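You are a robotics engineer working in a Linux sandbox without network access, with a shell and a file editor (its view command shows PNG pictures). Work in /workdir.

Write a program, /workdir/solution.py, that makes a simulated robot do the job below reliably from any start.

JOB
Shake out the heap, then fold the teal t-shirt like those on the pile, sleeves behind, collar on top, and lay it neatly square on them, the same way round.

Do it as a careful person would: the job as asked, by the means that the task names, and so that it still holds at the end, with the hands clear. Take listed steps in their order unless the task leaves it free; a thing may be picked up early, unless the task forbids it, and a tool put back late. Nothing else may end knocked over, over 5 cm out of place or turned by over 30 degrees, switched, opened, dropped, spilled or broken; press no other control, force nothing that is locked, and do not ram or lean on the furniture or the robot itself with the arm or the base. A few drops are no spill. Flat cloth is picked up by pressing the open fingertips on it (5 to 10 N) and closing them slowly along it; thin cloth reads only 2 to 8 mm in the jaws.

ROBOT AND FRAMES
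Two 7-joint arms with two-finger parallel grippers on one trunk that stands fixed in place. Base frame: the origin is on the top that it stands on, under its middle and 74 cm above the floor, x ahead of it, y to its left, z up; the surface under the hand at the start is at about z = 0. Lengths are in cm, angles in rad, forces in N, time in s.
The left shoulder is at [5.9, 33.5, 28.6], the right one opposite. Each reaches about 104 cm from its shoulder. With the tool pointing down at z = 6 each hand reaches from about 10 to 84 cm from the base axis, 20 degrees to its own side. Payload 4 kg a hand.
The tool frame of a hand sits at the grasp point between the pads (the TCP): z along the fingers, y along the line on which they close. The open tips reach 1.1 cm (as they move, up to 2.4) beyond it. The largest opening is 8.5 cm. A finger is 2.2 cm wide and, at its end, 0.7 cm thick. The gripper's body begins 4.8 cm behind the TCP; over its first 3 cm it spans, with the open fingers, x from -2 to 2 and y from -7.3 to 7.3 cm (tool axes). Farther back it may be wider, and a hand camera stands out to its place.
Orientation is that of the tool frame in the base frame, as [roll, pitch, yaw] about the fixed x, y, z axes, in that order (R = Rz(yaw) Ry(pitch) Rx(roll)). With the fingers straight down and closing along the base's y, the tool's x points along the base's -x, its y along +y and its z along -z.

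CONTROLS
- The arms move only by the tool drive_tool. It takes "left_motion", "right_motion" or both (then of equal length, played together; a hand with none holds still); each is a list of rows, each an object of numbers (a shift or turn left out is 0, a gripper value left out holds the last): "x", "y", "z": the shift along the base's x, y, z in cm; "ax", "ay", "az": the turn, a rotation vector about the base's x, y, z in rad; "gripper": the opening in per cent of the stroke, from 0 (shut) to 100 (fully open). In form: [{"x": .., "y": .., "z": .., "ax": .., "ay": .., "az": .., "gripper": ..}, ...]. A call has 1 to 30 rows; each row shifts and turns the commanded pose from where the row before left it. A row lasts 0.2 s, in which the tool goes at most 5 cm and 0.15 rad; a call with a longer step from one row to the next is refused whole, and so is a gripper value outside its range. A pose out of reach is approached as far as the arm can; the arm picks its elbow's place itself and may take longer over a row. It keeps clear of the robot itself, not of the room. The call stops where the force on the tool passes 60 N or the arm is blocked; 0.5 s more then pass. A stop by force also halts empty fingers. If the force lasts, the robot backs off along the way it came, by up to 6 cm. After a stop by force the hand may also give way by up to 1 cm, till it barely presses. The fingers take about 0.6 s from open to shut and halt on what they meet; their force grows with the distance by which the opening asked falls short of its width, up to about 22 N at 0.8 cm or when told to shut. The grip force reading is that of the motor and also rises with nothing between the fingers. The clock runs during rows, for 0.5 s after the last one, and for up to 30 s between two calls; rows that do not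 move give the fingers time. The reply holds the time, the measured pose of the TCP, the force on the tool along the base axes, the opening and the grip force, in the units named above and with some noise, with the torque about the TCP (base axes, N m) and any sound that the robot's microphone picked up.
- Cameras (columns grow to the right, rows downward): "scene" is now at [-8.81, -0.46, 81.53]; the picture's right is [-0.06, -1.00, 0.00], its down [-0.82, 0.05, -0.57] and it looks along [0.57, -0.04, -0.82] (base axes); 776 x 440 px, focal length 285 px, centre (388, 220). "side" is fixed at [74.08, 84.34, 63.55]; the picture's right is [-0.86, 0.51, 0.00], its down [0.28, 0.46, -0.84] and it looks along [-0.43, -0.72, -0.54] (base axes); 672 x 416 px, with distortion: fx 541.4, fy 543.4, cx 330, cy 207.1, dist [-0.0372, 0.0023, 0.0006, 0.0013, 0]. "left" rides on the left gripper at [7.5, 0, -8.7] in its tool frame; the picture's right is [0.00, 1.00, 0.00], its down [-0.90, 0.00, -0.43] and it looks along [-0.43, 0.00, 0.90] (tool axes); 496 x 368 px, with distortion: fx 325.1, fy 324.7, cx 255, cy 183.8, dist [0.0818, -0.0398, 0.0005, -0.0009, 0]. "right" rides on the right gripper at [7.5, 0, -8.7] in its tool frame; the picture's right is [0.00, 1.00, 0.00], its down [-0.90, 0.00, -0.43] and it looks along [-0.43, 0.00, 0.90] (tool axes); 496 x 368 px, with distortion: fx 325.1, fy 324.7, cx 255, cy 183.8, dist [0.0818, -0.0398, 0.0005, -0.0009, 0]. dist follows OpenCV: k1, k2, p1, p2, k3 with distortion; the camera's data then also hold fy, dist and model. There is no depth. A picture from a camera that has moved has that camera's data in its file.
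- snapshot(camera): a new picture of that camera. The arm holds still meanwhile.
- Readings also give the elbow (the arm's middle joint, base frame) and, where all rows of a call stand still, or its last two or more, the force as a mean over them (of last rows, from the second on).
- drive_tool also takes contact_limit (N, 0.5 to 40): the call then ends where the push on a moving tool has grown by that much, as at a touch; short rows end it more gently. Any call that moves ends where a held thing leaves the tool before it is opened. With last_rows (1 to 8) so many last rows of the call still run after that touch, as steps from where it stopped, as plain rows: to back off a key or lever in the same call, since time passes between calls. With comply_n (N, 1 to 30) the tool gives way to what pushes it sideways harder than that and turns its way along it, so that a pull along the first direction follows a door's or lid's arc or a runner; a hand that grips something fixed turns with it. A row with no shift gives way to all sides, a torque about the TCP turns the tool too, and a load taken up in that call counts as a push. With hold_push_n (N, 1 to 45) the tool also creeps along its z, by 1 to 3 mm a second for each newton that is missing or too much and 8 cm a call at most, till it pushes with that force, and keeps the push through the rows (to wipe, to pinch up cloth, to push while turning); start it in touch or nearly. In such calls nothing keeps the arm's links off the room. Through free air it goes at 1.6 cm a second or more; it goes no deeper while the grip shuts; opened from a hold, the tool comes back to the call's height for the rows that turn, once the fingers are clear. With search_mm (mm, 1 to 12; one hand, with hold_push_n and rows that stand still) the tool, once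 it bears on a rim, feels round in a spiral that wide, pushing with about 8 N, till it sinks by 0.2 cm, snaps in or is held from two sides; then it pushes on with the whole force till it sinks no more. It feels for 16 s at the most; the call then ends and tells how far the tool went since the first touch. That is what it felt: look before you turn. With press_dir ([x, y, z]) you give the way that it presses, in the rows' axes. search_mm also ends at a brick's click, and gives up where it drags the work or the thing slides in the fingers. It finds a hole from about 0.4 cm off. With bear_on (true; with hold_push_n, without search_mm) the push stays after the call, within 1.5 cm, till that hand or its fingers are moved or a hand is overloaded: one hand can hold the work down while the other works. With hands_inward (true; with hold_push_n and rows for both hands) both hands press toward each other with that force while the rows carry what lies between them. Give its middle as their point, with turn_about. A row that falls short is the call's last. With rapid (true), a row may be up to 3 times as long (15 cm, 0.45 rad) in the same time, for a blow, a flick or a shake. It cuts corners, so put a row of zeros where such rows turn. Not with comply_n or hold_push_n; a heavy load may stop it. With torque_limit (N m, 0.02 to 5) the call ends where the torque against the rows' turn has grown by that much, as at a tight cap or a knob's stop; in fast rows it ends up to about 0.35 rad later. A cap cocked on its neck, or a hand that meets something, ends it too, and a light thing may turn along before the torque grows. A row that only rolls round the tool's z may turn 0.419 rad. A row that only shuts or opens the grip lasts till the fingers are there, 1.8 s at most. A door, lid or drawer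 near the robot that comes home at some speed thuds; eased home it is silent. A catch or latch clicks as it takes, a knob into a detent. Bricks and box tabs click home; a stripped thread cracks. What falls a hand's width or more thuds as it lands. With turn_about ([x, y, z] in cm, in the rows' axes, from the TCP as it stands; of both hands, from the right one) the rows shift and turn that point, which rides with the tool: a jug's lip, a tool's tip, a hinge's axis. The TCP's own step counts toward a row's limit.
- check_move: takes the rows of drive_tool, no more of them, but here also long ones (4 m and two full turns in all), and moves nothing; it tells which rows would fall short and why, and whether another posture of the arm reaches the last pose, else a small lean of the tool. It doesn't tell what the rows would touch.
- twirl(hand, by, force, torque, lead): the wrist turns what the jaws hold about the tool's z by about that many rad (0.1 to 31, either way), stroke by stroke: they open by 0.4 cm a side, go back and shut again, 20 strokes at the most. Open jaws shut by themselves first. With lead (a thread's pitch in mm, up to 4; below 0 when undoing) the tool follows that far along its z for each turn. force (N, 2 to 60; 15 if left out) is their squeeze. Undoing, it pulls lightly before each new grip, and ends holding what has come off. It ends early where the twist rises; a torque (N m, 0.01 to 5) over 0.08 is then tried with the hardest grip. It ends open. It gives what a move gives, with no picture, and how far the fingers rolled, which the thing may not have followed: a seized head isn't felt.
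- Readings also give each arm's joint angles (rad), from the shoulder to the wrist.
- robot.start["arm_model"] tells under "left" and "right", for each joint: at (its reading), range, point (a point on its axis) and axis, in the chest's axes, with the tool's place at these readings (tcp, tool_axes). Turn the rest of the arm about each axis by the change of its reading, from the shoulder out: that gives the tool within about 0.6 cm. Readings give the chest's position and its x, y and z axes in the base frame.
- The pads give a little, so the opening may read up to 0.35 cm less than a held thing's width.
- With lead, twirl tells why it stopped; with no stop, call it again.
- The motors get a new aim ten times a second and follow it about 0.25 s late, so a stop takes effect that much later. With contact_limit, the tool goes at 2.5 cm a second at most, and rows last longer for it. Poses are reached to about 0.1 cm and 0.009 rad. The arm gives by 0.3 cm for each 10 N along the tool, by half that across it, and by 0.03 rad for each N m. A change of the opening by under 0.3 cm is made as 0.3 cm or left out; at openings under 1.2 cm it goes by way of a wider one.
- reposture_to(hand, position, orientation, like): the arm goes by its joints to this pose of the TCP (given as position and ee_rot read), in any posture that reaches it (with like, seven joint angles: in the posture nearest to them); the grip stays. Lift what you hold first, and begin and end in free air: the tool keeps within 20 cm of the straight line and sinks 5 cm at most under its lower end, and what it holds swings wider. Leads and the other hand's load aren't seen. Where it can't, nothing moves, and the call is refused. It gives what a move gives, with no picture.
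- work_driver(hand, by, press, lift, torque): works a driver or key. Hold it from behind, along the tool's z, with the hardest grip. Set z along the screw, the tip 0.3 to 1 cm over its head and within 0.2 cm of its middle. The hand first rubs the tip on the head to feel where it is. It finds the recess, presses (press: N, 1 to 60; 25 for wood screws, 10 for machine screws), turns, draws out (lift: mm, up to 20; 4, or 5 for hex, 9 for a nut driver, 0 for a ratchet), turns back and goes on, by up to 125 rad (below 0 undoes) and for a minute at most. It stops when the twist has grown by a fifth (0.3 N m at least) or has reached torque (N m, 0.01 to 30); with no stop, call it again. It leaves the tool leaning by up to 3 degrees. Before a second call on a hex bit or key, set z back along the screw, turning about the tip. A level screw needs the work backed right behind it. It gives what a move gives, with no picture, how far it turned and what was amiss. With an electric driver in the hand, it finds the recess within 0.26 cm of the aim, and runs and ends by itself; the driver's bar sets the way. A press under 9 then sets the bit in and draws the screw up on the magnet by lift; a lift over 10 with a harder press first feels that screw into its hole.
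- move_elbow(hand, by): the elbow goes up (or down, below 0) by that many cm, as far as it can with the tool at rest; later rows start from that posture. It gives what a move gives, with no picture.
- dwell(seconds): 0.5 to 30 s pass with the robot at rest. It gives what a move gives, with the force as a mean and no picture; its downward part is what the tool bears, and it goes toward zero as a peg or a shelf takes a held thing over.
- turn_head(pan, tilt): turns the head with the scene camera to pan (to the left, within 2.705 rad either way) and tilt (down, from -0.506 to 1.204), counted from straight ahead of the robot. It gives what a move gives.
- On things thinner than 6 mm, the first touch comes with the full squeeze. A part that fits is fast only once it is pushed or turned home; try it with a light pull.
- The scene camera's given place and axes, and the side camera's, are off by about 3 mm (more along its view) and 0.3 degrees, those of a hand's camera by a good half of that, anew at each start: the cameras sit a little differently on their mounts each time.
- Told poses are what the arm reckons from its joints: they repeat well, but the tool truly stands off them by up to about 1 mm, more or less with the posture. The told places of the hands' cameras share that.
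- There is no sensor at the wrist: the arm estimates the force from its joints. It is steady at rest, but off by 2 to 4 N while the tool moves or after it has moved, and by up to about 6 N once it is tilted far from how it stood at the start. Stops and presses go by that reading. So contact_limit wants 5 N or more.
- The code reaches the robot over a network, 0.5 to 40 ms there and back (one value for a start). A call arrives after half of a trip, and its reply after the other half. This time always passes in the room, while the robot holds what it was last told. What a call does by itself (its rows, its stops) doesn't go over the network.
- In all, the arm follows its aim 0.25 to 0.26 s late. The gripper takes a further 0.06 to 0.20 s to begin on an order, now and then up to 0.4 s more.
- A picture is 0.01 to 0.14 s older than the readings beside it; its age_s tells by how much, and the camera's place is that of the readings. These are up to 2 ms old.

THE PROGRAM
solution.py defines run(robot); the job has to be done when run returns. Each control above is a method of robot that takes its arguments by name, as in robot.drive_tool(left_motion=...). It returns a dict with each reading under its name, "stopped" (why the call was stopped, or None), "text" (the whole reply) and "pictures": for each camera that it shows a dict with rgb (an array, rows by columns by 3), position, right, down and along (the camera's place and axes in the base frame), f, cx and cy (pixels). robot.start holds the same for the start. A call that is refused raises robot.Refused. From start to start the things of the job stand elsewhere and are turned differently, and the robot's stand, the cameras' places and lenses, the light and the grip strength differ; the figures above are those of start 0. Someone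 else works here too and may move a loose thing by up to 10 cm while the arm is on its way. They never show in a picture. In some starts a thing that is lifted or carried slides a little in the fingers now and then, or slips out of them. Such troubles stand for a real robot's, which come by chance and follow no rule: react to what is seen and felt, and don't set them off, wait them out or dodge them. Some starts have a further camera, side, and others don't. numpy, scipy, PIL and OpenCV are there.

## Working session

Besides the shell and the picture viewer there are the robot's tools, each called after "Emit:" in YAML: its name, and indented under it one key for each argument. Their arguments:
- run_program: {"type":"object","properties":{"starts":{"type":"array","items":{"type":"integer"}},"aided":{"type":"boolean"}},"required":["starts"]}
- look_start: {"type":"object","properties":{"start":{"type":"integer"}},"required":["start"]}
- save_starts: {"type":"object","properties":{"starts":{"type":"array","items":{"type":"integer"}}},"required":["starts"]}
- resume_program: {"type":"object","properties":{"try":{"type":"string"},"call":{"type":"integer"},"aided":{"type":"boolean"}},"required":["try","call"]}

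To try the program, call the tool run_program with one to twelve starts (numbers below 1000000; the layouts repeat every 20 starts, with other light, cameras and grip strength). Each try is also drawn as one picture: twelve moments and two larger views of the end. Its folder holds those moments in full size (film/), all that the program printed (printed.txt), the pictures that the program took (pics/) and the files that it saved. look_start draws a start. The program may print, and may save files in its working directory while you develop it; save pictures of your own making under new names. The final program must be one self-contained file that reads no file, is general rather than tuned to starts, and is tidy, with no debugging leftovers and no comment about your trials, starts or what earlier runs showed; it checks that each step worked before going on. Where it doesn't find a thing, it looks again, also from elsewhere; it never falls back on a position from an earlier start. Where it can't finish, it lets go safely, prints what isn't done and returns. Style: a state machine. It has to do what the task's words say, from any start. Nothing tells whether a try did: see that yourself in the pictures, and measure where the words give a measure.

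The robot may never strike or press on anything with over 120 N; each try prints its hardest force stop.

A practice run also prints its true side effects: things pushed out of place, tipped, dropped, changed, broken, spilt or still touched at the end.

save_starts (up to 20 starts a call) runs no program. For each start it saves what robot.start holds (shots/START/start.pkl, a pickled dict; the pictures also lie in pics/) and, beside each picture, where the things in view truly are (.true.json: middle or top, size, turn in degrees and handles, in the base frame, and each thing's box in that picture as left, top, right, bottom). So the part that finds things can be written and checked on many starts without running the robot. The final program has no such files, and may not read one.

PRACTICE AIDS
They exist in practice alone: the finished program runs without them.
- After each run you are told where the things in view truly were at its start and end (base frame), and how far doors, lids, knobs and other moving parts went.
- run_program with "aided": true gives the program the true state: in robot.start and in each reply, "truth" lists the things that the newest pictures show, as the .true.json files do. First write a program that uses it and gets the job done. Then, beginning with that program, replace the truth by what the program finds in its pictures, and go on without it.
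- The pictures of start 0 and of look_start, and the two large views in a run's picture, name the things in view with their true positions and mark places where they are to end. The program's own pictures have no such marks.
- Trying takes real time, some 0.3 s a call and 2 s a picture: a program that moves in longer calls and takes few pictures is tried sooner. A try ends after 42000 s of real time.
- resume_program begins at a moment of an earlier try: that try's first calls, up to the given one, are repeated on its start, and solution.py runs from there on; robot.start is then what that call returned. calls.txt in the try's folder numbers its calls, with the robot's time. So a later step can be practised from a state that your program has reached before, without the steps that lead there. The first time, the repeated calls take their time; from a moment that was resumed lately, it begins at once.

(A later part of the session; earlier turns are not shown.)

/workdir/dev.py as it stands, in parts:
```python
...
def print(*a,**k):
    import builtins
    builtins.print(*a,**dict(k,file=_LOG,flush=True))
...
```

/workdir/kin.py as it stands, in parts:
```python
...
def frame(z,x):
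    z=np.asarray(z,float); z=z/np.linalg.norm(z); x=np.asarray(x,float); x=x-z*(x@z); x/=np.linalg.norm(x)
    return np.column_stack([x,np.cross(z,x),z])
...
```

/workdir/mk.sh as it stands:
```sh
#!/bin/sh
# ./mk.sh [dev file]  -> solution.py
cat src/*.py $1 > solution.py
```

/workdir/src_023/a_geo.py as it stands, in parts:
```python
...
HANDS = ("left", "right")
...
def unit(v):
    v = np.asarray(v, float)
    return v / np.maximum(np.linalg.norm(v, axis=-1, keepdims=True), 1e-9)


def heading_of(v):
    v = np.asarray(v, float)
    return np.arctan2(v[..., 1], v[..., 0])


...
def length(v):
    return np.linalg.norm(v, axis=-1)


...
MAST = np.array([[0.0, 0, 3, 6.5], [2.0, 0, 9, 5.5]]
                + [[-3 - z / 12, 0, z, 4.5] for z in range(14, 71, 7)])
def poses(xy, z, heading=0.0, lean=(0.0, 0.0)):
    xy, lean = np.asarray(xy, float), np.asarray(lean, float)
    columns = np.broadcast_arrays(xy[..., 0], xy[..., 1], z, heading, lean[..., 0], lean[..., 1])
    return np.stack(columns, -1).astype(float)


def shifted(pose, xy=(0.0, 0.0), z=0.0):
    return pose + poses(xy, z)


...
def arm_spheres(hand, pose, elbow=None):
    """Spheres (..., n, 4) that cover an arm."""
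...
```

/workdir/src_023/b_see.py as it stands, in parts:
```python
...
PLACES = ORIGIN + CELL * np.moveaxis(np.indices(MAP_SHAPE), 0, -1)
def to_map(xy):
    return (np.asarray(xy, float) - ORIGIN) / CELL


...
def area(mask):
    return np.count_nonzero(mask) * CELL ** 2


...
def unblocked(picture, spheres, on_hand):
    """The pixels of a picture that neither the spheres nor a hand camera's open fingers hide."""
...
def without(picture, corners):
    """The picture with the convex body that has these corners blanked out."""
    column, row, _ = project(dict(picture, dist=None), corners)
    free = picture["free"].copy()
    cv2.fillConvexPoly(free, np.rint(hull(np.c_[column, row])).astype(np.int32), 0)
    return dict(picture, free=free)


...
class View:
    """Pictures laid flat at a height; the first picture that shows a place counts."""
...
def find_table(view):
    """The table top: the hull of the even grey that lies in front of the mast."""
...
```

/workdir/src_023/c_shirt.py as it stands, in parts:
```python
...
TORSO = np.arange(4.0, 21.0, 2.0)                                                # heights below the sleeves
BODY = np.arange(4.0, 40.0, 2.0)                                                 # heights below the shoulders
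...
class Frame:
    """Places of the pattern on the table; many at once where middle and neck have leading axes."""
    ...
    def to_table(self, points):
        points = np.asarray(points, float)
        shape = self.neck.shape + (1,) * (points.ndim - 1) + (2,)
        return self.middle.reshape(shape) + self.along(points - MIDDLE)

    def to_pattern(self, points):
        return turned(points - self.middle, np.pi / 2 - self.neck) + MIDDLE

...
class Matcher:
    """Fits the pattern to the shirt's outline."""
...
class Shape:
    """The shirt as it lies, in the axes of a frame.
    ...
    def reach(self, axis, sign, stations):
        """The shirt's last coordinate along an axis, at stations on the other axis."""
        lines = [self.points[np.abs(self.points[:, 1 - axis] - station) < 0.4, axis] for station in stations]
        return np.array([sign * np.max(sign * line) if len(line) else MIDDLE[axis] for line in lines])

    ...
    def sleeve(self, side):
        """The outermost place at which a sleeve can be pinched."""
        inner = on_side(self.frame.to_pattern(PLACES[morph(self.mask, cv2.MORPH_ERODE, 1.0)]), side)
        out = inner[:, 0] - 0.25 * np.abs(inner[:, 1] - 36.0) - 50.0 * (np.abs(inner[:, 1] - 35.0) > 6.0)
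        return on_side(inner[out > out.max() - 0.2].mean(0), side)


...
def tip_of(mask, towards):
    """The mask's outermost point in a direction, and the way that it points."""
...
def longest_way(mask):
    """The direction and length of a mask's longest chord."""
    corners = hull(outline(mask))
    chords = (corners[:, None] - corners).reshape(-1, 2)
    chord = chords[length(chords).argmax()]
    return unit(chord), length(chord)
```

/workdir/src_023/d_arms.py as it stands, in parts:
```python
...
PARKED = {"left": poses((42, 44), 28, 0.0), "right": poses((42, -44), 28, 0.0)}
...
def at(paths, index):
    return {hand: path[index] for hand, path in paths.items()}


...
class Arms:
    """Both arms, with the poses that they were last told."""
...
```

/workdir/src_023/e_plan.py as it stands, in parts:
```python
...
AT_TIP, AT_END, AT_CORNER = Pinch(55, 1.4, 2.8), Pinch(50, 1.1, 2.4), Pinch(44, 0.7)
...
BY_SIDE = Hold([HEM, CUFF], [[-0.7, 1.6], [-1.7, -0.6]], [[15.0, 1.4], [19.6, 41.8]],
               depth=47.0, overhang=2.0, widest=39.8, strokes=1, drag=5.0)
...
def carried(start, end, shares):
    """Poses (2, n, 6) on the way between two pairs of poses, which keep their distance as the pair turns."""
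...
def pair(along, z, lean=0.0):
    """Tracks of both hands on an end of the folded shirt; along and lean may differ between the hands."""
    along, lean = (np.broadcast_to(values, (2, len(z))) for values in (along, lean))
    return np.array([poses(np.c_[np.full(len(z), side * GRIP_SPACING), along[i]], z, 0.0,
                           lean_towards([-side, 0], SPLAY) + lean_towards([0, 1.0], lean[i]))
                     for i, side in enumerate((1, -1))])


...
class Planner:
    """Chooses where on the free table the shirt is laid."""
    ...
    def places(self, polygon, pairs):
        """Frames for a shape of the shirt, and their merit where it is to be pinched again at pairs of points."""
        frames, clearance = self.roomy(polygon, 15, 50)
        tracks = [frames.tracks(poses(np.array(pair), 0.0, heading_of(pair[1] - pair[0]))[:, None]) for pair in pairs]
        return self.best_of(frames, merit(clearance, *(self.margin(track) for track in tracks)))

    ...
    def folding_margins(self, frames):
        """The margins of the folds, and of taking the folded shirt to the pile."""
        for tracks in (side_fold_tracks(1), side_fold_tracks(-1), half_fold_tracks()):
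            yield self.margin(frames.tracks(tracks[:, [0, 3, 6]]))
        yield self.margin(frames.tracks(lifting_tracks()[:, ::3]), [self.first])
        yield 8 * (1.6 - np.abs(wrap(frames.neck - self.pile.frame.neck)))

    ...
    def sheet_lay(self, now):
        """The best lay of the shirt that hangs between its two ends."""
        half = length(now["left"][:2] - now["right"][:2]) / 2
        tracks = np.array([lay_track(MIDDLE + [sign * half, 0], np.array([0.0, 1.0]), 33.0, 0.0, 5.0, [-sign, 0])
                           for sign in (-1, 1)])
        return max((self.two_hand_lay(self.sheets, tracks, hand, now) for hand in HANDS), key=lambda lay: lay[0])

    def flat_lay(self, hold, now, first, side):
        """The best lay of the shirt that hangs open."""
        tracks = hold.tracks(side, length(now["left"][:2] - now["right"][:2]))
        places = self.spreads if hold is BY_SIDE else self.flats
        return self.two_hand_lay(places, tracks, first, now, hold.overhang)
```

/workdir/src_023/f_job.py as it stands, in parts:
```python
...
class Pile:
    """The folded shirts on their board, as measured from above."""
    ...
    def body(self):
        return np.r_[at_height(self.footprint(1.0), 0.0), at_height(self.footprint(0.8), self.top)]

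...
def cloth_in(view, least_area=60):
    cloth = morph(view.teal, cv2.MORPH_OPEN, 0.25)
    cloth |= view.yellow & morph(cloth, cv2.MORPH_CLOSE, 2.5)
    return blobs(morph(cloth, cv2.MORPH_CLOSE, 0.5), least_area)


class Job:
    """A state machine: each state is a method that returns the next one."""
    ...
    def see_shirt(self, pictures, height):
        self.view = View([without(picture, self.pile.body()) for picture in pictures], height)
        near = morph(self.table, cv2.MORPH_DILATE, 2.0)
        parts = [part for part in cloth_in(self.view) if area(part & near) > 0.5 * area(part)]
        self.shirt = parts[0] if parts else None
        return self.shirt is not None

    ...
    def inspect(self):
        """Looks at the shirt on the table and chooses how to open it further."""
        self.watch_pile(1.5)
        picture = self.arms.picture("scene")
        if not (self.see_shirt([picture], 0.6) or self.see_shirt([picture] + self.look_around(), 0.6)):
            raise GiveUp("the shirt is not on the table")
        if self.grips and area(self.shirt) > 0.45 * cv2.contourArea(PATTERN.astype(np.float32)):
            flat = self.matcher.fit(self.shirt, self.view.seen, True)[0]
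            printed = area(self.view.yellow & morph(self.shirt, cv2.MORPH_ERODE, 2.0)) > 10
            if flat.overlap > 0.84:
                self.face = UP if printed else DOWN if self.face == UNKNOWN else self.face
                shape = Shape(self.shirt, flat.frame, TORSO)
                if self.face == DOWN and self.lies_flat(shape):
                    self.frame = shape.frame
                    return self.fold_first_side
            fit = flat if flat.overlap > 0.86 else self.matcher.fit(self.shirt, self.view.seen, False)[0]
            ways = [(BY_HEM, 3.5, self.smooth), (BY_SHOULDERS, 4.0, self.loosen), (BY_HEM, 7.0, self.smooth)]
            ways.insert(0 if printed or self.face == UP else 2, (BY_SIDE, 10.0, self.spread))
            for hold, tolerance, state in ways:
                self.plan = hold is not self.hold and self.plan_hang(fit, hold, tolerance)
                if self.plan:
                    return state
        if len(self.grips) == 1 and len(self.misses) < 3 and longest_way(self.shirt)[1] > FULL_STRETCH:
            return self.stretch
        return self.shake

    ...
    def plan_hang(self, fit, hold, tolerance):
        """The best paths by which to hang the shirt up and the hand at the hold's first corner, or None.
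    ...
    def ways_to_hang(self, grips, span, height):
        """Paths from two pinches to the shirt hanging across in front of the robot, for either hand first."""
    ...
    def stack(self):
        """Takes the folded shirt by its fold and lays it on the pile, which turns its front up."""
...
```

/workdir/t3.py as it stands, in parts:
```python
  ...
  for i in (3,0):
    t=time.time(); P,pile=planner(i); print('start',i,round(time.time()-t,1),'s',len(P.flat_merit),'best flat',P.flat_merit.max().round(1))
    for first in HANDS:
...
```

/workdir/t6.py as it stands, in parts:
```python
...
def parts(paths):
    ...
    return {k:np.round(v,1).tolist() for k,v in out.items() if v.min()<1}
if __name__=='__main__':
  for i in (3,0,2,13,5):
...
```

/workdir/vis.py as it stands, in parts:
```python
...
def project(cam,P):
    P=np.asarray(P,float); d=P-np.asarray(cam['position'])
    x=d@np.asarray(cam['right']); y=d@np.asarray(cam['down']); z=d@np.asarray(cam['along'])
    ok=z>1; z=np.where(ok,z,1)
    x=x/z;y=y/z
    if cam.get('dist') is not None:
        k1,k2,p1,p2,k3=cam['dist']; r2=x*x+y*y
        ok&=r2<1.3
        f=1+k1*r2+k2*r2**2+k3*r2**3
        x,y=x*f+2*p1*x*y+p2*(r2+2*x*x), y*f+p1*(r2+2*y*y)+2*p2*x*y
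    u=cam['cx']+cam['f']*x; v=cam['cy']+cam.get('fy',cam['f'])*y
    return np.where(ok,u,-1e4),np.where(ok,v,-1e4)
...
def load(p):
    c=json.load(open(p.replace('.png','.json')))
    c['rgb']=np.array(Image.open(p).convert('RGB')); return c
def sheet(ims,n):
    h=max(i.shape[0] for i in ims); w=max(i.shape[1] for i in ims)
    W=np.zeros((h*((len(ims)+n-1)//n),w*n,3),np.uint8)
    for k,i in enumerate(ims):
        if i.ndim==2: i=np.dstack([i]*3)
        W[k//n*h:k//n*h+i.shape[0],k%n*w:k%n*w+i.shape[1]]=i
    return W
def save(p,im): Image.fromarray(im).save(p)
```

```bash
cd /workdir && cat > t36.py <<'E'
from t6 import *
import vis,glob,pickle
np.set_printoptions(precision=1,suppress=True,linewidth=170)
M=Matcher()
def pic(d,n,cam='scene'):
    c=vis.load(f'{d}/pics/{n:03d}_{cam}.png'); c['position']=np.array(c['position'])
    sp=np.concatenate([MAST[:6]]+[arm_spheres(h,PARKED[h]) for h in HANDS])
    c['free']=unblocked(c,sp,False); return c
def job6():
    d='runs/023_start106'
    J=Job.__new__(Job); J.matcher=M; J.arms=Arms.__new__(Arms); J.misses=[]; J.face=0; J.hold=None; J.history=[]; J.grips=[0]
    J.table=find_table(View([pic(d,4)],0.0))
    J.pile=Pile(np.array([51.5,-11.0]),np.radians(244),np.array([22.8,20.4]),4.0,np.array([52.6,-8.7])); J.planner=Planner(J.table,J.pile)
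    return J,d
def widen(now,w):
    line=unit(now['left'][:2]-now['right'][:2]); by=w-length(now['left'][:2]-now['right'][:2])
    return {h:shifted(now[h],s*by/2*line) for h,s in zip(HANDS,(1,-1))}
def report(tag,now,lay,places):
    m,paths,b=lay
    way=carried(*(np.array([pair[h] for h in HANDS]) for pair in (now,at(paths,0))),[0,0.5])
    whole={h:np.r_[way[i],paths[h]] for i,h in enumerate(HANDS)}
    print(tag,'merit',round(m,1),places[0].middle[b],round(np.degrees(places[0].neck[b])),'place',places[1][b].round(1))
    for h in HANDS: print('   ',h,paths[h][0,:4],paths[h][4,:4])
    print('   ',parts(whole))
if __name__=='__main__':
    J,d=job6(); P=J.planner
    print('best flat',P.best_flat.middle,np.degrees(P.best_flat.neck),P.flats[1][0],np.array(list(P.folding_margins(P.best_flat))))
    for n,kind in [(46,'st'),(79,'st'),(108,'st'),(164,'st'),(184,'sp'),(231,'sp'),(297,'sp'),(345,'sp'),(371,'st'),(417,'sp')]:
        J.see_shirt([pic(d,n)],0.6)
        if kind=='st':
            way,_=longest_way(J.shirt); grips=[]
            for sign in(-1,1):
                tip,o=tip_of(J.shirt,sign*way); grips.append(poses(tip-AT_END.inset*o,0.0,heading_of(sign*o)))
            ch=length(grips[1][:2]-grips[0][:2])
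            op=[(min(m,1.0)+P.sheet_lay(at(p,-1))[0],p) for m,p,_ in J.ways_to_hang(grips,ch-2,44.)]
            now=widen(at(max(op,key=lambda o:o[0])[1],-1),52); report(f'{n} stretch',now,P.sheet_lay(now),P.sheets)
        else:
            fit=M.fit(J.shirt,J.view.seen,False)[0]; pl=J.plan_hang(fit,BY_SIDE,10.0)
            if not pl: print(n,'none'); continue
            now=widen(at(pl[0],-1),39.8)
            for s in(1,-1): report(f'{n} spread first {pl[1]} side {s}',now,P.flat_lay(BY_SIDE,now,pl[1],s),P.spreads)
E
python3 t36.py
```

```text
best flat [35. 11.] 45.0 -5.106210675062226 [ 1.4 -1.7  0.6  1.  10.1]
46 stretch merit -5.2 [17. 13.] 150 place -4.8
    left [62.9 16.5 38.  -2.1] [30.  35.5  1.  -2.1]
    right [ 36.9 -28.5  38.    1. ] [ 4.  -9.5  1.   1. ]
    {'lnear': [38.0, 40.9, 44.8, 44.4, 22.7, 5.0, 0.3, -0.6, 1.5], 'rnear': [38.0, 33.1, 28.7, 25.5, 5.2, -1.8, -0.2, 1.5, 4.6], 'rmast': [25.6, 25.5, 25.4, 25.4, 21.9, 4.7, -0.7, -0.7, 0.5]}
79 stretch merit -5.2 [17. 13.] 150 place -4.8
    left [62.9 16.5 38.  -2.1] [30.  35.5  1.  -2.1]
    right [ 36.9 -28.5  38.    1. ] [ 4.  -9.5  1.   1. ]
    {'lnear': [38.0, 40.9, 44.8, 44.4, 22.7, 5.0, 0.3, -0.6, 1.5], 'rnear': [38.0, 33.1, 28.7, 25.5, 5.2, -1.8, -0.2, 1.5, 4.6], 'rmast': [25.6, 25.5, 25.4, 25.4, 21.9, 4.7, -0.7, -0.7, 0.5]}
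108 stretch merit -5.2 [17. 13.] 150 place -4.8
    left [62.9 16.5 38.  -2.1] [30.  35.5  1.  -2.1]
    right [ 36.9 -28.5  38.    1. ] [ 4.  -9.5  1.   1. ]
    {'lnear': [38.0, 40.9, 44.8, 44.4, 22.7, 5.0, 0.3, -0.6, 1.5], 'rnear': [38.0, 33.1, 28.7, 25.5, 5.2, -1.8, -0.2, 1.5, 4.6], 'rmast': [25.6, 25.5, 25.4, 25.4, 21.9, 4.7, -0.7, -0.7, 0.5]}
164 stretch merit -5.2 [17. 13.] 150 place -4.8
    left [62.9 16.5 38.  -2.1] [30.  35.5  1.  -2.1]
    right [ 36.9 -28.5  38.    1. ] [ 4.  -9.5  1.   1. ]
    {'lnear': [38.0, 40.9, 44.8, 44.4, 22.7, 5.0, 0.3, -0.6, 1.5], 'rnear': [38.0, 33.1, 28.7, 25.5, 5.2, -1.8, -0.2, 1.5, 4.6], 'rmast': [25.6, 25.5, 25.4, 25.4, 21.9, 4.7, -0.7, -0.7, 0.5]}
184 spread first left side 1 merit -4.5 [27.  7.] 320 place -3.4
    left [38.8 44.9 52.  -0.8] [ 1.1  9.1  1.  -0.8]
    right [66.2 16.  52.  -0.8] [ 28.5 -19.8   1.   -0.8]
    {'lnear': [41.0, 38.9, 38.4, 36.3, 8.1, -2.3, 0.6, 2.3, 5.1], 'lout': [13.9, 10.3, 10.9, 13.2, -1.4, 3.5, 7.4, 8.8, 9.4], 'lmast': [25.4, 25.4, 25.4, 25.5, 25.5, 3.9, -1.4, -1.2, -0.1]}
184 spread first left side -1 merit -10.7 [29.  9.] 320 place -3.6
    left [-6.2 -9.2 52.  -0.6] [22.5 34.1  1.  -0.6]
    right [ 26.9 -31.2  52.   -0.6] [55.6 12.2  1.  -0.6]
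    {'lnear': [41.0, 36.6, 41.1, 41.2, 11.2, -8.1, -7.0, -5.1, -1.4], 'lout': [13.9, 4.1, 17.6, 22.2, 4.4, -3.0, -0.5, 0.9, 1.7], 'lroll': [25.5, 43.3, 25.2, 25.2, 30.5, 38.7, 6.9, -40.0, -40.5], 'lmast': [25.4, 18.3, -2.8, -1.7, 9.4, 25.5, 26.8, 26.6, 25.7], 'rout': [13.9, 4.9, -5.3, -0.7, 24.5, 45.3, 50.1, 50.8, 50.6]}
231 spread first right side 1 merit -9.2 [35. 13.] 50 place -2.8
    left [26.  52.2 52.  -2.4] [61.8 14.5  1.  -2.4]
    right [-2.9 24.8 52.   0.8] [ 32.9 -12.9   1.    0.8]
    {'lroll': [25.5, 12.2, -3.0, -3.0, 8.1, 12.7, 13.3, 13.7, 13.9], 'arms': [19.8, 20.3, -4.6, -5.3, 13.9, 17.2, 17.2, 15.2, 13.2]}
231 spread first right side -1 merit -2.5 [33. 15.] 50 place -2.1
    left [73.2 12.9 52.  -2.2] [29.8 41.6  1.  -2.2]
    right [ 51.2 -20.2  52.    1. ] [7.9 8.5 1.  1. ]
    {'lnear': [41.0, 42.4, 44.4, 44.0, 30.3, 5.3, 1.5, 0.6, 2.3], 'rmast': [25.4, 25.5, 25.6, 25.6, 23.8, 2.7, 0.9, 2.2, 5.0]}
297 spread first left side 1 merit -4.5 [27.  7.] 320 place -3.4
    left [38.8 44.9 52.  -0.8] [ 1.1  9.1  1.  -0.8]
    right [66.2 16.  52.   2.3] [ 28.5 -19.8   1.    2.3]
    {'lnear': [41.0, 38.9, 38.4, 36.3, 8.1, -2.3, 0.6, 2.3, 5.1], 'lout': [13.9, 10.3, 10.9, 13.2, -1.4, 3.5, 7.4, 8.8, 9.4], 'lmast': [25.4, 25.4, 25.4, 25.5, 25.5, 3.9, -1.4, -1.2, -0.1]}
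297 spread first left side -1 merit -10.7 [29.  9.] 320 place -3.6
    left [-6.2 -9.2 52.  -0.6] [22.5 34.1  1.  -0.6]
    right [ 26.9 -31.2  52.    2.6] [55.6 12.2  1.   2.6]
    {'lnear': [41.0, 36.6, 41.1, 41.2, 11.2, -8.1, -7.0, -5.1, -1.4], 'lout': [13.9, 4.0, 17.6, 22.2, 4.4, -3.0, -0.5, 0.9, 1.7], 'lroll': [25.4, 43.3, 25.2, 25.2, 30.5, 38.7, 6.9, -40.0, -40.5], 'lmast': [25.4, 18.3, -2.8, -1.7, 9.4, 25.5, 26.8, 26.6, 25.7], 'rout': [13.9, 4.9, -5.3, -0.7, 24.5, 45.3, 50.1, 50.8, 50.6]}
345 spread first left side 1 merit -4.5 [27.  7.] 320 place -3.4
    left [38.8 44.9 52.  -0.8] [ 1.1  9.1  1.  -0.8]
    right [66.2 16.  52.   2.3] [ 28.5 -19.8   1.    2.3]
    {'lnear': [41.0, 38.9, 38.4, 36.3, 8.1, -2.3, 0.6, 2.3, 5.1], 'lout': [13.9, 10.3, 10.9, 13.2, -1.4, 3.5, 7.4, 8.8, 9.4], 'lmast': [25.4, 25.4, 25.4, 25.5, 25.5, 3.9, -1.4, -1.2, -0.1]}
345 spread first left side -1 merit -10.7 [29.  9.] 320 place -3.6
    left [-6.2 -9.2 52.  -0.6] [22.5 34.1  1.  -0.6]
    right [ 26.9 -31.2  52.    2.6] [55.6 12.2  1.   2.6]
    {'lnear': [41.0, 36.6, 41.1, 41.2, 11.2, -8.1, -7.0, -5.1, -1.4], 'lout': [13.9, 4.2, 17.6, 22.2, 4.4, -3.0, -0.5, 0.9, 1.7], 'lroll': [25.5, 43.3, 25.2, 25.2, 30.5, 38.7, 6.9, -40.0, -40.5], 'lmast': [25.4, 18.3, -2.8, -1.7, 9.4, 25.5, 26.8, 26.6, 25.7], 'rout': [13.9, 4.8, -5.3, -0.7, 24.5, 45.3, 50.1, 50.8, 50.6]}
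371 stretch merit -5.2 [17. 13.] 150 place -4.8
    left [62.9 16.5 38.  -2.1] [30.  35.5  1.  -2.1]
    right [ 36.9 -28.5  38.    1. ] [ 4.  -9.5  1.   1. ]
    {'lnear': [38.0, 40.9, 44.8, 44.4, 22.7, 5.0, 0.3, -0.6, 1.5], 'rnear': [38.0, 33.1, 28.7, 25.5, 5.2, -1.8, -0.2, 1.5, 4.6], 'rmast': [25.6, 25.5, 25.4, 25.4, 21.9, 4.7, -0.7, -0.7, 0.5]}
417 spread first left side 1 merit -4.5 [27.  7.] 320 place -3.4
    left [38.8 44.9 52.  -0.8] [ 1.1  9.1  1.  -0.8]
    right [66.2 16.  52.   2.3] [ 28.5 -19.8   1.    2.3]
    {'lnear': [41.0, 38.9, 38.4, 36.3, 8.1, -2.3, 0.6, 2.3, 5.1], 'lout': [13.9, 10.3, 10.9, 13.2, -1.4, 3.5, 7.4, 8.8, 9.4], 'lmast': [25.4, 25.4, 25.4, 25.5, 25.5, 3.9, -1.4, -1.2, -0.1]}
417 spread first left side -1 merit -10.7 [29.  9.] 320 place -3.6
    left [-6.2 -9.2 52.  -0.6] [22.5 34.1  1.  -0.6]
    right [ 26.9 -31.2  52.    2.6] [55.6 12.2  1.   2.6]
    {'lnear': [41.0, 36.7, 41.1, 41.2, 11.2, -8.1, -7.0, -5.1, -1.4], 'lout': [13.9, 4.2, 17.6, 22.2, 4.4, -3.0, -0.5, 0.9, 1.7], 'lroll': [25.6, 43.2, 25.2, 25.2, 30.5, 38.7, 6.9, -40.0, -40.5], 'lmast': [25.4, 18.3, -2.8, -1.7, 9.4, 25.5, 26.8, 26.6, 25.7], 'rout': [13.9, 4.8, -5.3, -0.7, 24.5, 45.3, 50.1, 50.8, 50.6]}
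```

```bash
cd /workdir && python3 ce.py 023 480 4 101,104,109,110 pile
```

```text
8
```

View /workdir/v/a.png

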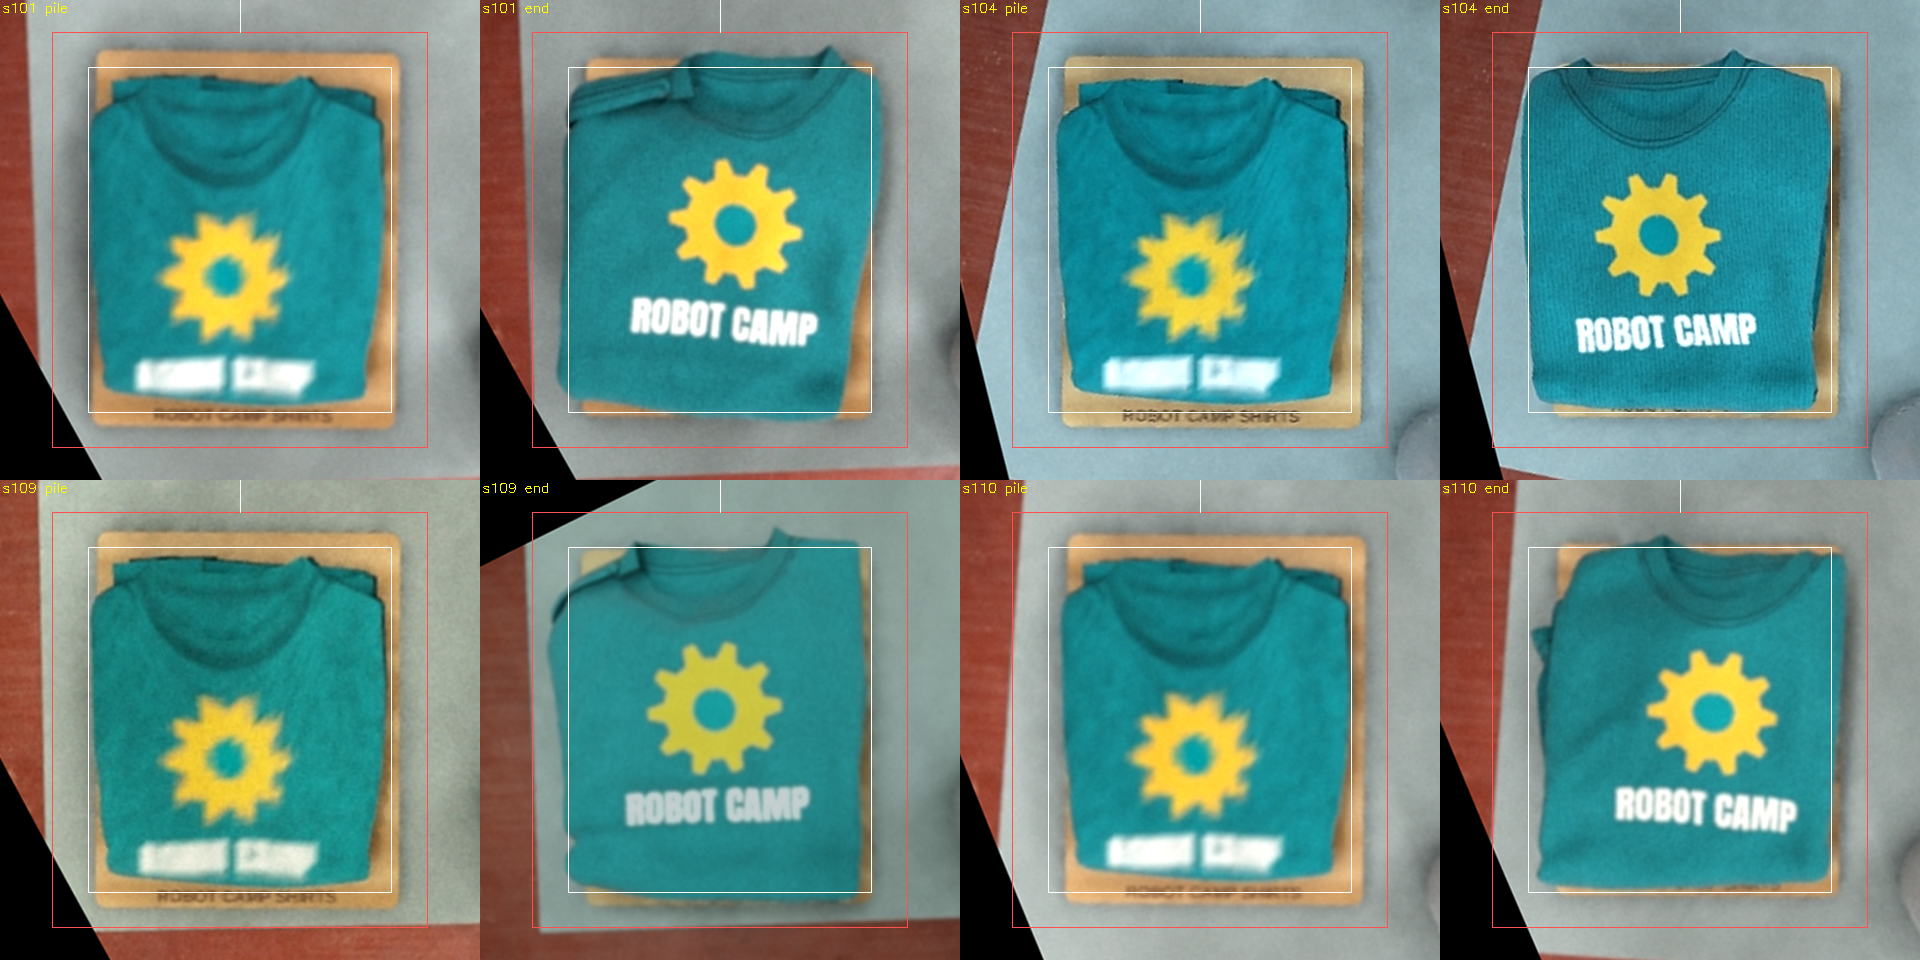

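```bash
cd /workdir && python3 - <<'E'
import glob,pickle,numpy as np,json
np.set_printoptions(precision=1,suppress=True,linewidth=170)
for d in sorted(glob.glob('runs/022_start*')):
    a=pickle.load(open(sorted(glob.glob(d+'/snap_*scene.pkl'))[-1],'rb'))
    T=a['T']
    if d.endswith('42'):
        print({k:v for k,v in T.items()}); print([t for t in a['truth'] if t['name'].startswith('folded')][0])
    P=[t for t in a['truth'] if t['name'].startswith('folded') and t['centre'][2]>3]
    if not P: print(d,'no pile'); continue
    P=P[0]; ang=np.radians(P['yaw']+90); e=np.array([np.cos(ang),np.sin(ang)]); f=np.array([-e[1],e[0]]); A=np.array([e,f]).T
    c=(np.array(T['corners'])[:,:2]-P['centre'][:2])@A if 'corners' in T else None
    print(d[-2:],T.get('size'),T.get('yaw'),P['yaw'],'top',T['top_z'],'neck',(np.array(T['neck'][:2])-P['centre'][:2])@A,None if c is None else c.ravel())
E
```

```text
{'name': 'teal t-shirt', 'centre': [28.1, 40.8, 6.1], 'corners': [[44.4, 41.5, 5.2], [24.5, 55.4, 6.9], [13.8, 38.6, 6.5], [31.7, 26.0, 3.7]], 'top_z': 8.4, 'own_corners': [[38.5, 39.3, 5.5], [29.4, 27.6, 4.1], [30.7, 39.4, 5.4], [33.9, 37.1, 6.1]], 'lies_open': 0.3, 'neck': [39.3, 33.8, 4.2]}
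{'name': 'folded teal t-shirt', 'centre': [29.0, 41.2, 3.9], 'size': [21.5, 24.4, 2.1], 'yaw': -122.0, 'tilt': 0, 'foot_top_z': [2.9, 4.9]}
42 None None -122.0 top 8.4 neck [12.7 -0.8] [ 12.9   8.4 -11.3   9.7 -11.5 -10.3  10.3 -11.5]
runs/022_start43 no pile
44 None None -123.0 top 8.4 neck [12.3  0.5] [ 11.6  10.5 -10.4  10.7 -11.5 -10.4  10.8 -10.8]
45 None None -131.0 top 8.3 neck [11.2  1.1] [ 10.8   9.2 -11.7   9.5 -12.4  -9.8   9.9  -9.9]
46 None None 153.0 top 2.4 neck [-33.6 -21.4] [ 12.1 -18.  -19.8   2.  -36.2 -45.5   2.  -50.4]
48 None None -126.0 top 8.4 neck [12.8  0.3] [ 12.3  10.  -10.3  10.2 -11.5 -10.5  10.4 -11.6]
54 None None -138.0 top 8.1 neck [12.2 -0.9] [-10.5  10.1 -11.7 -10.   10.3 -12.2  12.    8.1]
55 None None -142.0 top 8.4 neck [12.9 -0.4] [-11.8   9.1 -11.1 -11.3  11.9 -11.2  12.1   9. ]
56 None None -126.0 top 8.4 neck [10.7 -0.9] [ 10.5  10.6 -11.   10.3 -11.6  -9.9   9.4 -12.1]
57 None None -136.0 top 8.5 neck [11.7 -1.3] [-11.4  10.3 -12.3 -10.3   9.7 -11.4  11.5   7.6]
58 None None -134.0 top 8.6 neck [13.2  0.1] [ 11.5   8.1 -10.4   9.9 -12.1  -9.8  12.2 -10.3]
59 None None -129.0 top 9.2 neck [12.7 -3.2] [ 10.7   6.8 -11.6   9.4 -11.1 -10.8  13.9  -8.9]
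```

```bash
cd /workdir && cat > t37.py <<'E'
from t3 import *
import vis,glob,pickle,re
# collects overhead masks of the folding stages of batches into cases.pkl
M=Matcher(); ENDS=json.load(open('ends.json')); cases={}
for b in ('015','019','022'):
    for d in sorted(glob.glob(f'runs/{b}_start*')):
        vs=sorted(glob.glob(d+'/view_*.pkl'),key=lambda p:int(os.path.basename(p).split('_')[1]))
        tags=[os.path.basename(p)[:-4].split('_',2)[2] for p in vs]
        if 'stack' not in tags: continue
        k=max(i for i,t in enumerate(tags) if t=='fold_first_side'); c={}
        for p,t in list(zip(vs,tags))[k-1:]:
            if t not in c or t!='inspect': v=pickle.load(open(p,'rb')); c[t]=(v['shirt'],v['seen'],v['colour'],v['T'])
        cases[b+'s'+d.split('start')[1]]=c
for i,(x,y,yaw,x0,y0,yaw0) in ENDS.items():
    d=f'runs/023_start{i}'; pile=Pile(np.array([x0,y0]),np.radians(yaw0+90),np.array([22.8,20.4]),4.0,None); seq=[]
    for p in sorted(p for p in glob.glob(d+'/pics/*.png') if 'left' in p or 'right' in p)[:-2]:
        c=vis.load(p)
        if c['along'][2]>-0.995 or c['position'][2]<38 or np.linalg.norm(np.array(c['position'][:2])-[29,41])<12: continue
        c['position']=np.array(c['position']); c['free']=unblocked(c,MAST[:6],True)
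        v=View([without(c,pile.body())],0.5); parts=cloth_in(v)
        if parts: seq.append((area(parts[0]),p,(parts[0],v.seen,(v.colour-1).astype(np.uint8),None)))
    c={}
    for a,p,v in seq:
        t='fold_first_side' if a>1500 else 'fold_second_side' if a>1150 else 'fold_half' if a>750 else 'stack'; c[t]=v
        if t=='fold_first_side':
            n=int(os.path.basename(p)[:3]); sp=[q for q in sorted(glob.glob(d+'/pics/*scene.png')) if int(os.path.basename(q)[:3])<n][-1]
            s=vis.load(sp); s['position']=np.array(s['position']); s['free']=unblocked(s,np.concatenate([MAST[:6]]+[arm_spheres(h,PARKED[h]) for h in HANDS]),False)
            w=View([without(s,pile.body())],0.6); part=max(cloth_in(w),key=lambda m:(m&v[0]).sum()); c['inspect']=(part,w.seen,(w.colour-1).astype(np.uint8),None)
    cases['023s'+i]=c; print(i,[round(s[0]) for s in seq])
for k,c in cases.items():
    f=M.fit(c['fold_first_side'][0],c['fold_first_side'][1],True)[0].frame; c['frame']=(f.middle,float(f.neck))
pickle.dump(cases,open('cases.pkl','wb')); print(list(cases))
E
python3 t37.py && cat > t38.py <<'E'
from t3 import *
import vis,pickle
cases=pickle.load(open('cases.pkl','rb')); ims=[]
def crop(colour,mask,frame,s=7):
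    V,U=np.meshgrid(np.arange(51,33,-1/s),np.arange(-22,22,1/s),indexing='ij'); P=to_map(frame.to_table(np.stack([U,V],-1))).astype(np.float32)
    im=cv2.remap(colour,P[...,1],P[...,0],cv2.INTER_LINEAR); m=cv2.remap(mask.astype(np.uint8),P[...,1],P[...,0],cv2.INTER_NEAREST)
    im=np.clip(im*1.3,0,255).astype(np.uint8); cv2.drawContours(im,cv2.findContours(m,cv2.RETR_EXTERNAL,cv2.CHAIN_APPROX_NONE)[0],-1,(255,255,0),1); im[::3,22*s]=255
    return im
if __name__=='__main__':
  for k,c in cases.items():
    m,seen,col,T=c['fold_first_side']; S=Shape(m,Frame(*c['frame']),TORSO)
    im=crop(col,m,S.frame); cv2.putText(im,k,(2,122),0,0.45,(255,255,255),1); ims.append(im)
  vis.save('v/a.png',vis.sheet(ims,6))
E
python3 t38.py
```

```text
100 [1696, 1361, 978, 497]
101 [1744, 1385, 934, 506]
102 [1687, 1344, 988, 930, 479, 476]
103 [1769, 1357, 1001, 496]
104 [1764, 1363, 986, 515]
105 [1672, 1325, 975, 531]
107 [322, 1728, 1374, 992, 505]
108 [1743, 1398, 1024, 537]
109 [1678, 1365, 959, 954, 521]
110 [1580, 1356, 946, 468]
111 [1643, 1359, 963, 502]
['015s14', '015s15', '015s16', '015s17', '015s2', '015s3', '015s4', '015s8', '019s20', '019s21', '019s27', '019s29', '019s30', '019s31', '019s32', '019s33', '019s39', '022s42', '022s43', '022s44', '022s45', '022s48', '022s54', '022s55', '022s56', '022s57', '022s58', '022s59', '023s100', '023s101', '023s102', '023s103', '023s104', '023s105', '023s107', '023s108', '023s109', '023s110', '023s111']
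```

View /workdir/v/a.png

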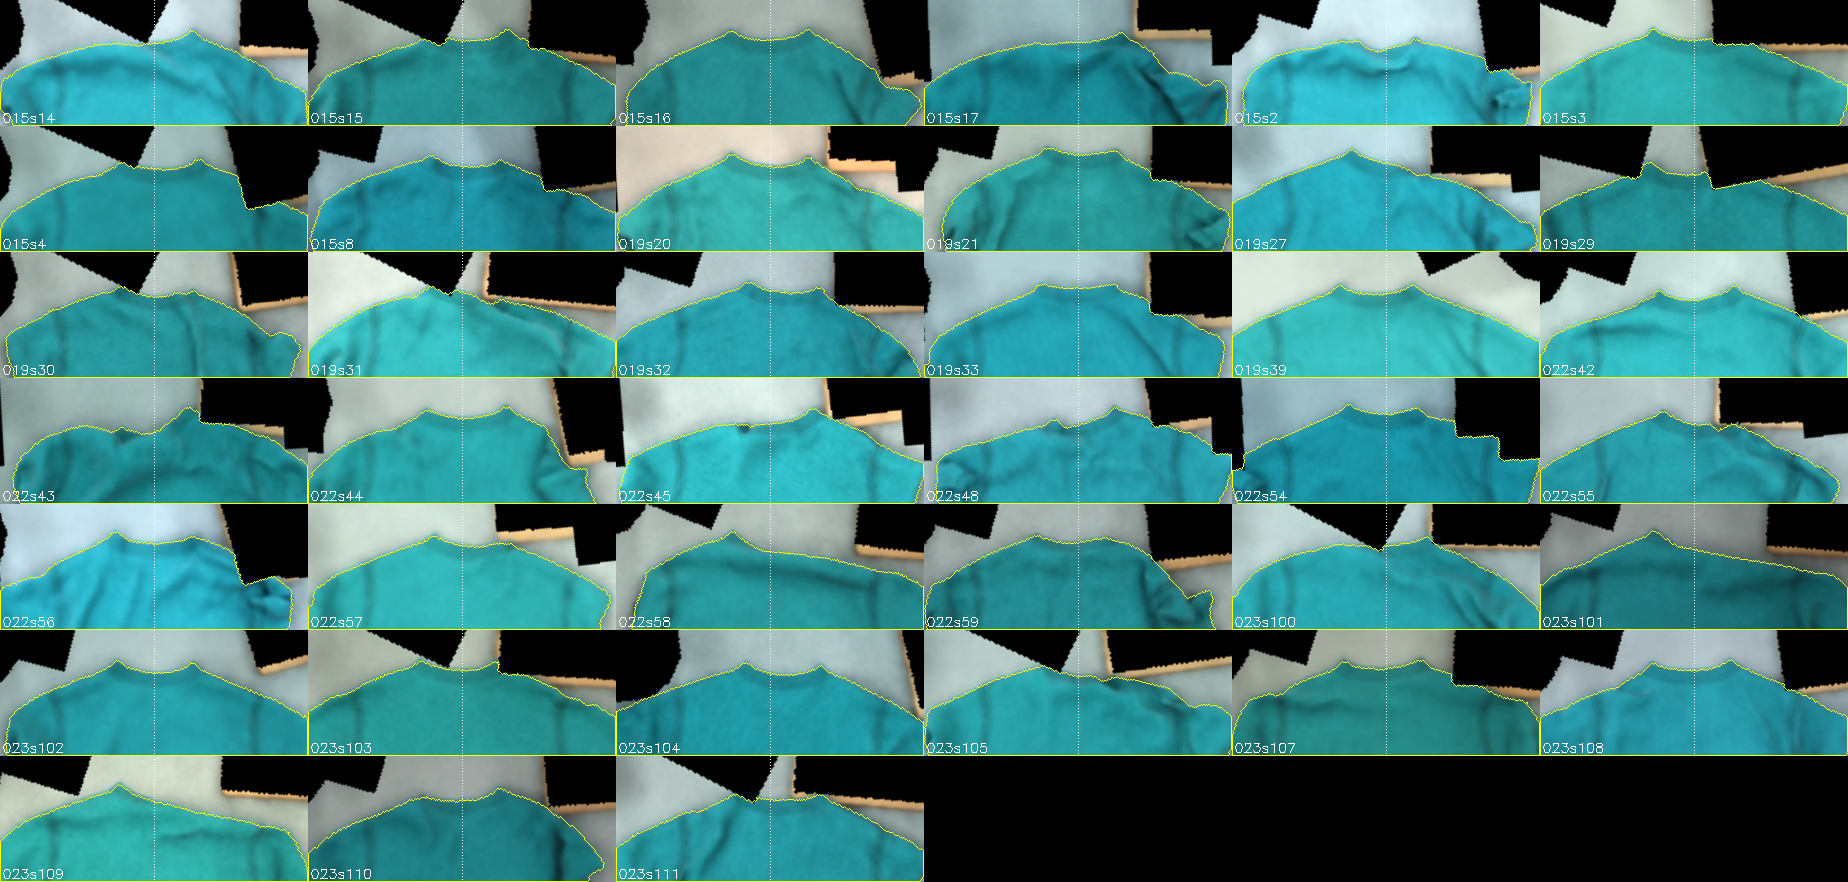

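```bash
cd /workdir && cat > t39.py <<'E'
from t38 import *
np.set_printoptions(precision=1,suppress=True,linewidth=190,floatmode='fixed')
def raw(mask,frame):
    S=Shape.__new__(Shape); S.mask,S.frame=mask,frame; S.points=frame.to_pattern(PLACES[mask]); return S
ims=[]
for k,c in cases.items():
    if k[:3] in('015',): continue
    F=Shape(c['fold_first_side'][0],Frame(*c['frame']),TORSO).frame
    A,B,C=(raw(c[t][0],F) for t in('fold_first_side','fold_second_side','fold_half'))
    hs=[4,14,24,32,39]; half=10.9
    F2=Shape(c['fold_second_side'][0],F,BODY,half).frame; d=F.to_pattern(F2.to_table([[0,2.],[0,35]]))[:,0]
    print(k.ljust(7),'slv',A.sleeve(1),'1st',B.reach(0,1,hs),'flat',B.reach(0,-1,[4,20]),'F2',d,'| strip',C.reach(0,1,hs[2:]),C.reach(0,-1,hs[2:]))
    im=crop(c['fold_half'][2],c['fold_half'][0],F); cv2.putText(im,k,(2,122),0,0.45,(255,255,255),1); ims.append(im)
vis.save('v/a.png',vis.sheet(ims,6))
E
python3 t39.py
```

```text
019s20  slv [23.1 35.7] 1st [10.5 10.8 10.7 10.6 10.9] flat [-15.9 -16.3] F2 [-0.2 -0.2] | strip [10.0 10.1 10.4] [-10.4  -9.8  -9.8]
019s21  slv [20.4 36.3] 1st [10.7 10.7 10.6 10.2 10.1] flat [-16.2 -16.1] F2 [ 0.0 -0.7] | strip [10.4 10.2 10.3] [-11.5 -11.7 -11.3]
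019s27  slv [20.3 35.3] 1st [11.0 11.2 11.4 11.1 10.5] flat [-16.1 -16.8] F2 [0.4 0.2] | strip [10.9 10.4  9.8] [-10.4 -10.4 -10.3]
019s29  slv [25.1 34.3] 1st [ 9.8 11.4 11.0 11.0 11.1] flat [-14.8 -16.6] F2 [-0.3  0.3] | strip [9.7 9.5 9.6] [-10.4 -10.0  -9.5]
019s30  slv [19.7 36.9] 1st [10.7 11.1 10.6  9.9  9.7] flat [-15.5 -15.7] F2 [ 0.4 -0.9] | strip [10.3  9.7  9.6] [-11.2 -11.0 -11.0]
019s31  slv [21.9 36.4] 1st [10.1 10.2  9.9  9.9  8.8] flat [-15.9 -16.6] F2 [-0.5 -1.2] | strip [10.1 10.1  9.1] [-11.0 -10.3 -10.0]
019s32  slv [20.2 33.8] 1st [11.1 10.6 10.9 10.5 10.1] flat [-15.0 -15.7] F2 [ 0.2 -0.5] | strip [10.3 10.3 10.1] [-11.2 -11.2 -11.1]
019s33  slv [19.7 36.5] 1st [10.1 10.3 10.2 10.2  9.5] flat [-15.4 -16.3] F2 [-0.5 -0.8] | strip [ 9.9 10.1  9.3] [-11.2 -11.1 -10.9]
019s39  slv [23.4 35.7] 1st [10.3 10.4 10.0  9.6  9.8] flat [-16.1 -16.1] F2 [-0.3 -1.2] | strip [9.1 8.9 9.0] [-11.0 -11.1 -11.1]
022s42  slv [23.5 35.9] 1st [10.9 10.5 10.1  9.7  9.7] flat [-16.0 -16.5] F2 [ 0.0 -1.2] | strip [10.1 10.1  9.9] [-10.8 -10.6 -10.3]
022s43  slv [23.0 36.4] 1st [10.3 10.5 10.5 10.2  9.8] flat [-16.4 -16.6] F2 [-0.3 -0.7] | strip [10.3 10.4 10.1] [-11.9 -11.8 -11.5]
022s44  slv [19.3 30.8] 1st [11.1 11.4 11.0 10.8 10.5] flat [-16.2 -16.7] F2 [ 0.5 -0.1] | strip [10.7 11.0 10.7] [-10.6 -10.4 -10.4]
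022s45  slv [20.9 37.4] 1st [11.8 11.4 11.1 10.6 10.2] flat [-15.5 -16.1] F2 [ 1.0 -0.4] | strip [9.7 9.5 9.2] [-10.2 -10.0 -10.2]
022s48  slv [21.0 38.1] 1st [10.9 10.7 10.3 10.0 10.0] flat [-16.4 -16.8] F2 [ 0.1 -1.0] | strip [10.0 10.0 10.0] [-11.3 -11.2 -11.4]
022s54  slv [20.6 37.7] 1st [11.0 10.9 10.5 10.2 10.1] flat [-16.8 -17.1] F2 [ 0.4 -0.8] | strip [10.0  9.7  9.6] [-11.0 -11.3 -11.4]
022s55  slv [19.5 35.7] 1st [11.2 11.7 11.6 10.4  9.9] flat [-16.9 -17.3] F2 [ 1.0 -0.3] | strip [11.4 10.4  9.9] [-10.6 -10.6 -10.8]
022s56  slv [18.5 36.3] 1st [10.1 10.7 10.8 10.4 10.2] flat [-16.2 -16.4] F2 [-0.4 -0.4] | strip [9.9 9.4 9.1] [-11.2 -10.9 -11.0]
022s57  slv [20.0 37.1] 1st [10.7 11.3 10.9 10.5 10.1] flat [-16.0 -16.5] F2 [ 0.5 -0.5] | strip [11.1 10.6 10.3] [-9.7 -9.3 -9.3]
022s58  slv [25.3 35.4] 1st [10.3 10.3 10.2 10.2 10.2] flat [-15.5 -16.2] F2 [-0.6 -0.7] | strip [9.4 9.3 9.2] [-11.0 -10.8 -10.6]
022s59  slv [18.4 34.3] 1st [11.7 11.7 11.7 12.0 11.5] flat [-16.1 -16.5] F2 [0.9 0.9] | strip [11.4 11.8 11.4] [-9.0 -8.7 -8.6]
023s100 slv [22.0 34.1] 1st [10.6 11.7 11.9 12.0 11.6] flat [-15.9 -16.5] F2 [0.2 1.1] | strip [11.8 12.0 11.8] [-9.4 -9.3 -9.3]
023s101 slv [24.8 34.9] 1st [11.4 11.1 11.0 11.0 10.8] flat [-17.2 -17.6] F2 [0.3 0.1] | strip [10.6 10.8 11.5] [ -9.9 -10.1 -10.3]
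023s102 slv [23.5 35.9] 1st [11.2 11.4 11.0 10.9 11.0] flat [-16.4 -16.6] F2 [ 0.5 -0.0] | strip [11.0 11.5 11.8] [-10.0 -10.2 -10.3]
023s103 slv [25.0 35.2] 1st [10.6 10.6 10.8 10.9 11.1] flat [-16.2 -16.3] F2 [-0.4  0.1] | strip [ 9.9  9.9 10.1] [-11.4 -11.8 -12.1]
023s104 slv [26.4 33.0] 1st [11.0 10.8 10.9 10.8 10.9] flat [-16.3 -16.6] F2 [ 0.1 -0.0] | strip [10.0  9.9 10.0] [-10.8 -11.3 -11.9]
023s105 slv [23.1 36.1] 1st [11.1 11.2 10.9 11.2 11.1] flat [-15.9 -16.8] F2 [0.4 0.1] | strip [10.9 11.2 11.1] [-10.4 -10.5 -10.7]
023s107 slv [21.8 35.6] 1st [11.0 11.0 11.2 11.2 11.4] flat [-16.5 -16.9] F2 [0.1 0.5] | strip [10.9 11.0 11.2] [-10.4 -10.7 -11.1]
023s108 slv [22.6 35.8] 1st [11.7 11.8 11.5 11.3 11.3] flat [-16.2 -16.9] F2 [1.1 0.4] | strip [11.3 11.3 11.3] [-10.4 -11.0 -11.9]
023s109 slv [21.3 33.6] 1st [10.9 11.3 11.0 11.1 12.1] flat [-17.1 -17.3] F2 [0.1 0.4] | strip [10.4 11.1 12.1] [-10.4 -10.7 -10.9]
023s110 slv [18.9 35.8] 1st [10.3 11.5 12.6 12.3 11.4] flat [-16.2 -17.0] F2 [-0.1  1.6] | strip [12.6 12.6 12.1] [-8.5 -8.1 -7.7]
023s111 slv [22.0 36.1] 1st [11.8 11.9 11.9 11.5 11.2] flat [-16.6 -16.6] F2 [1.2 0.7] | strip [11.4 11.2 10.9] [ -9.4  -9.8 -10.4]
```

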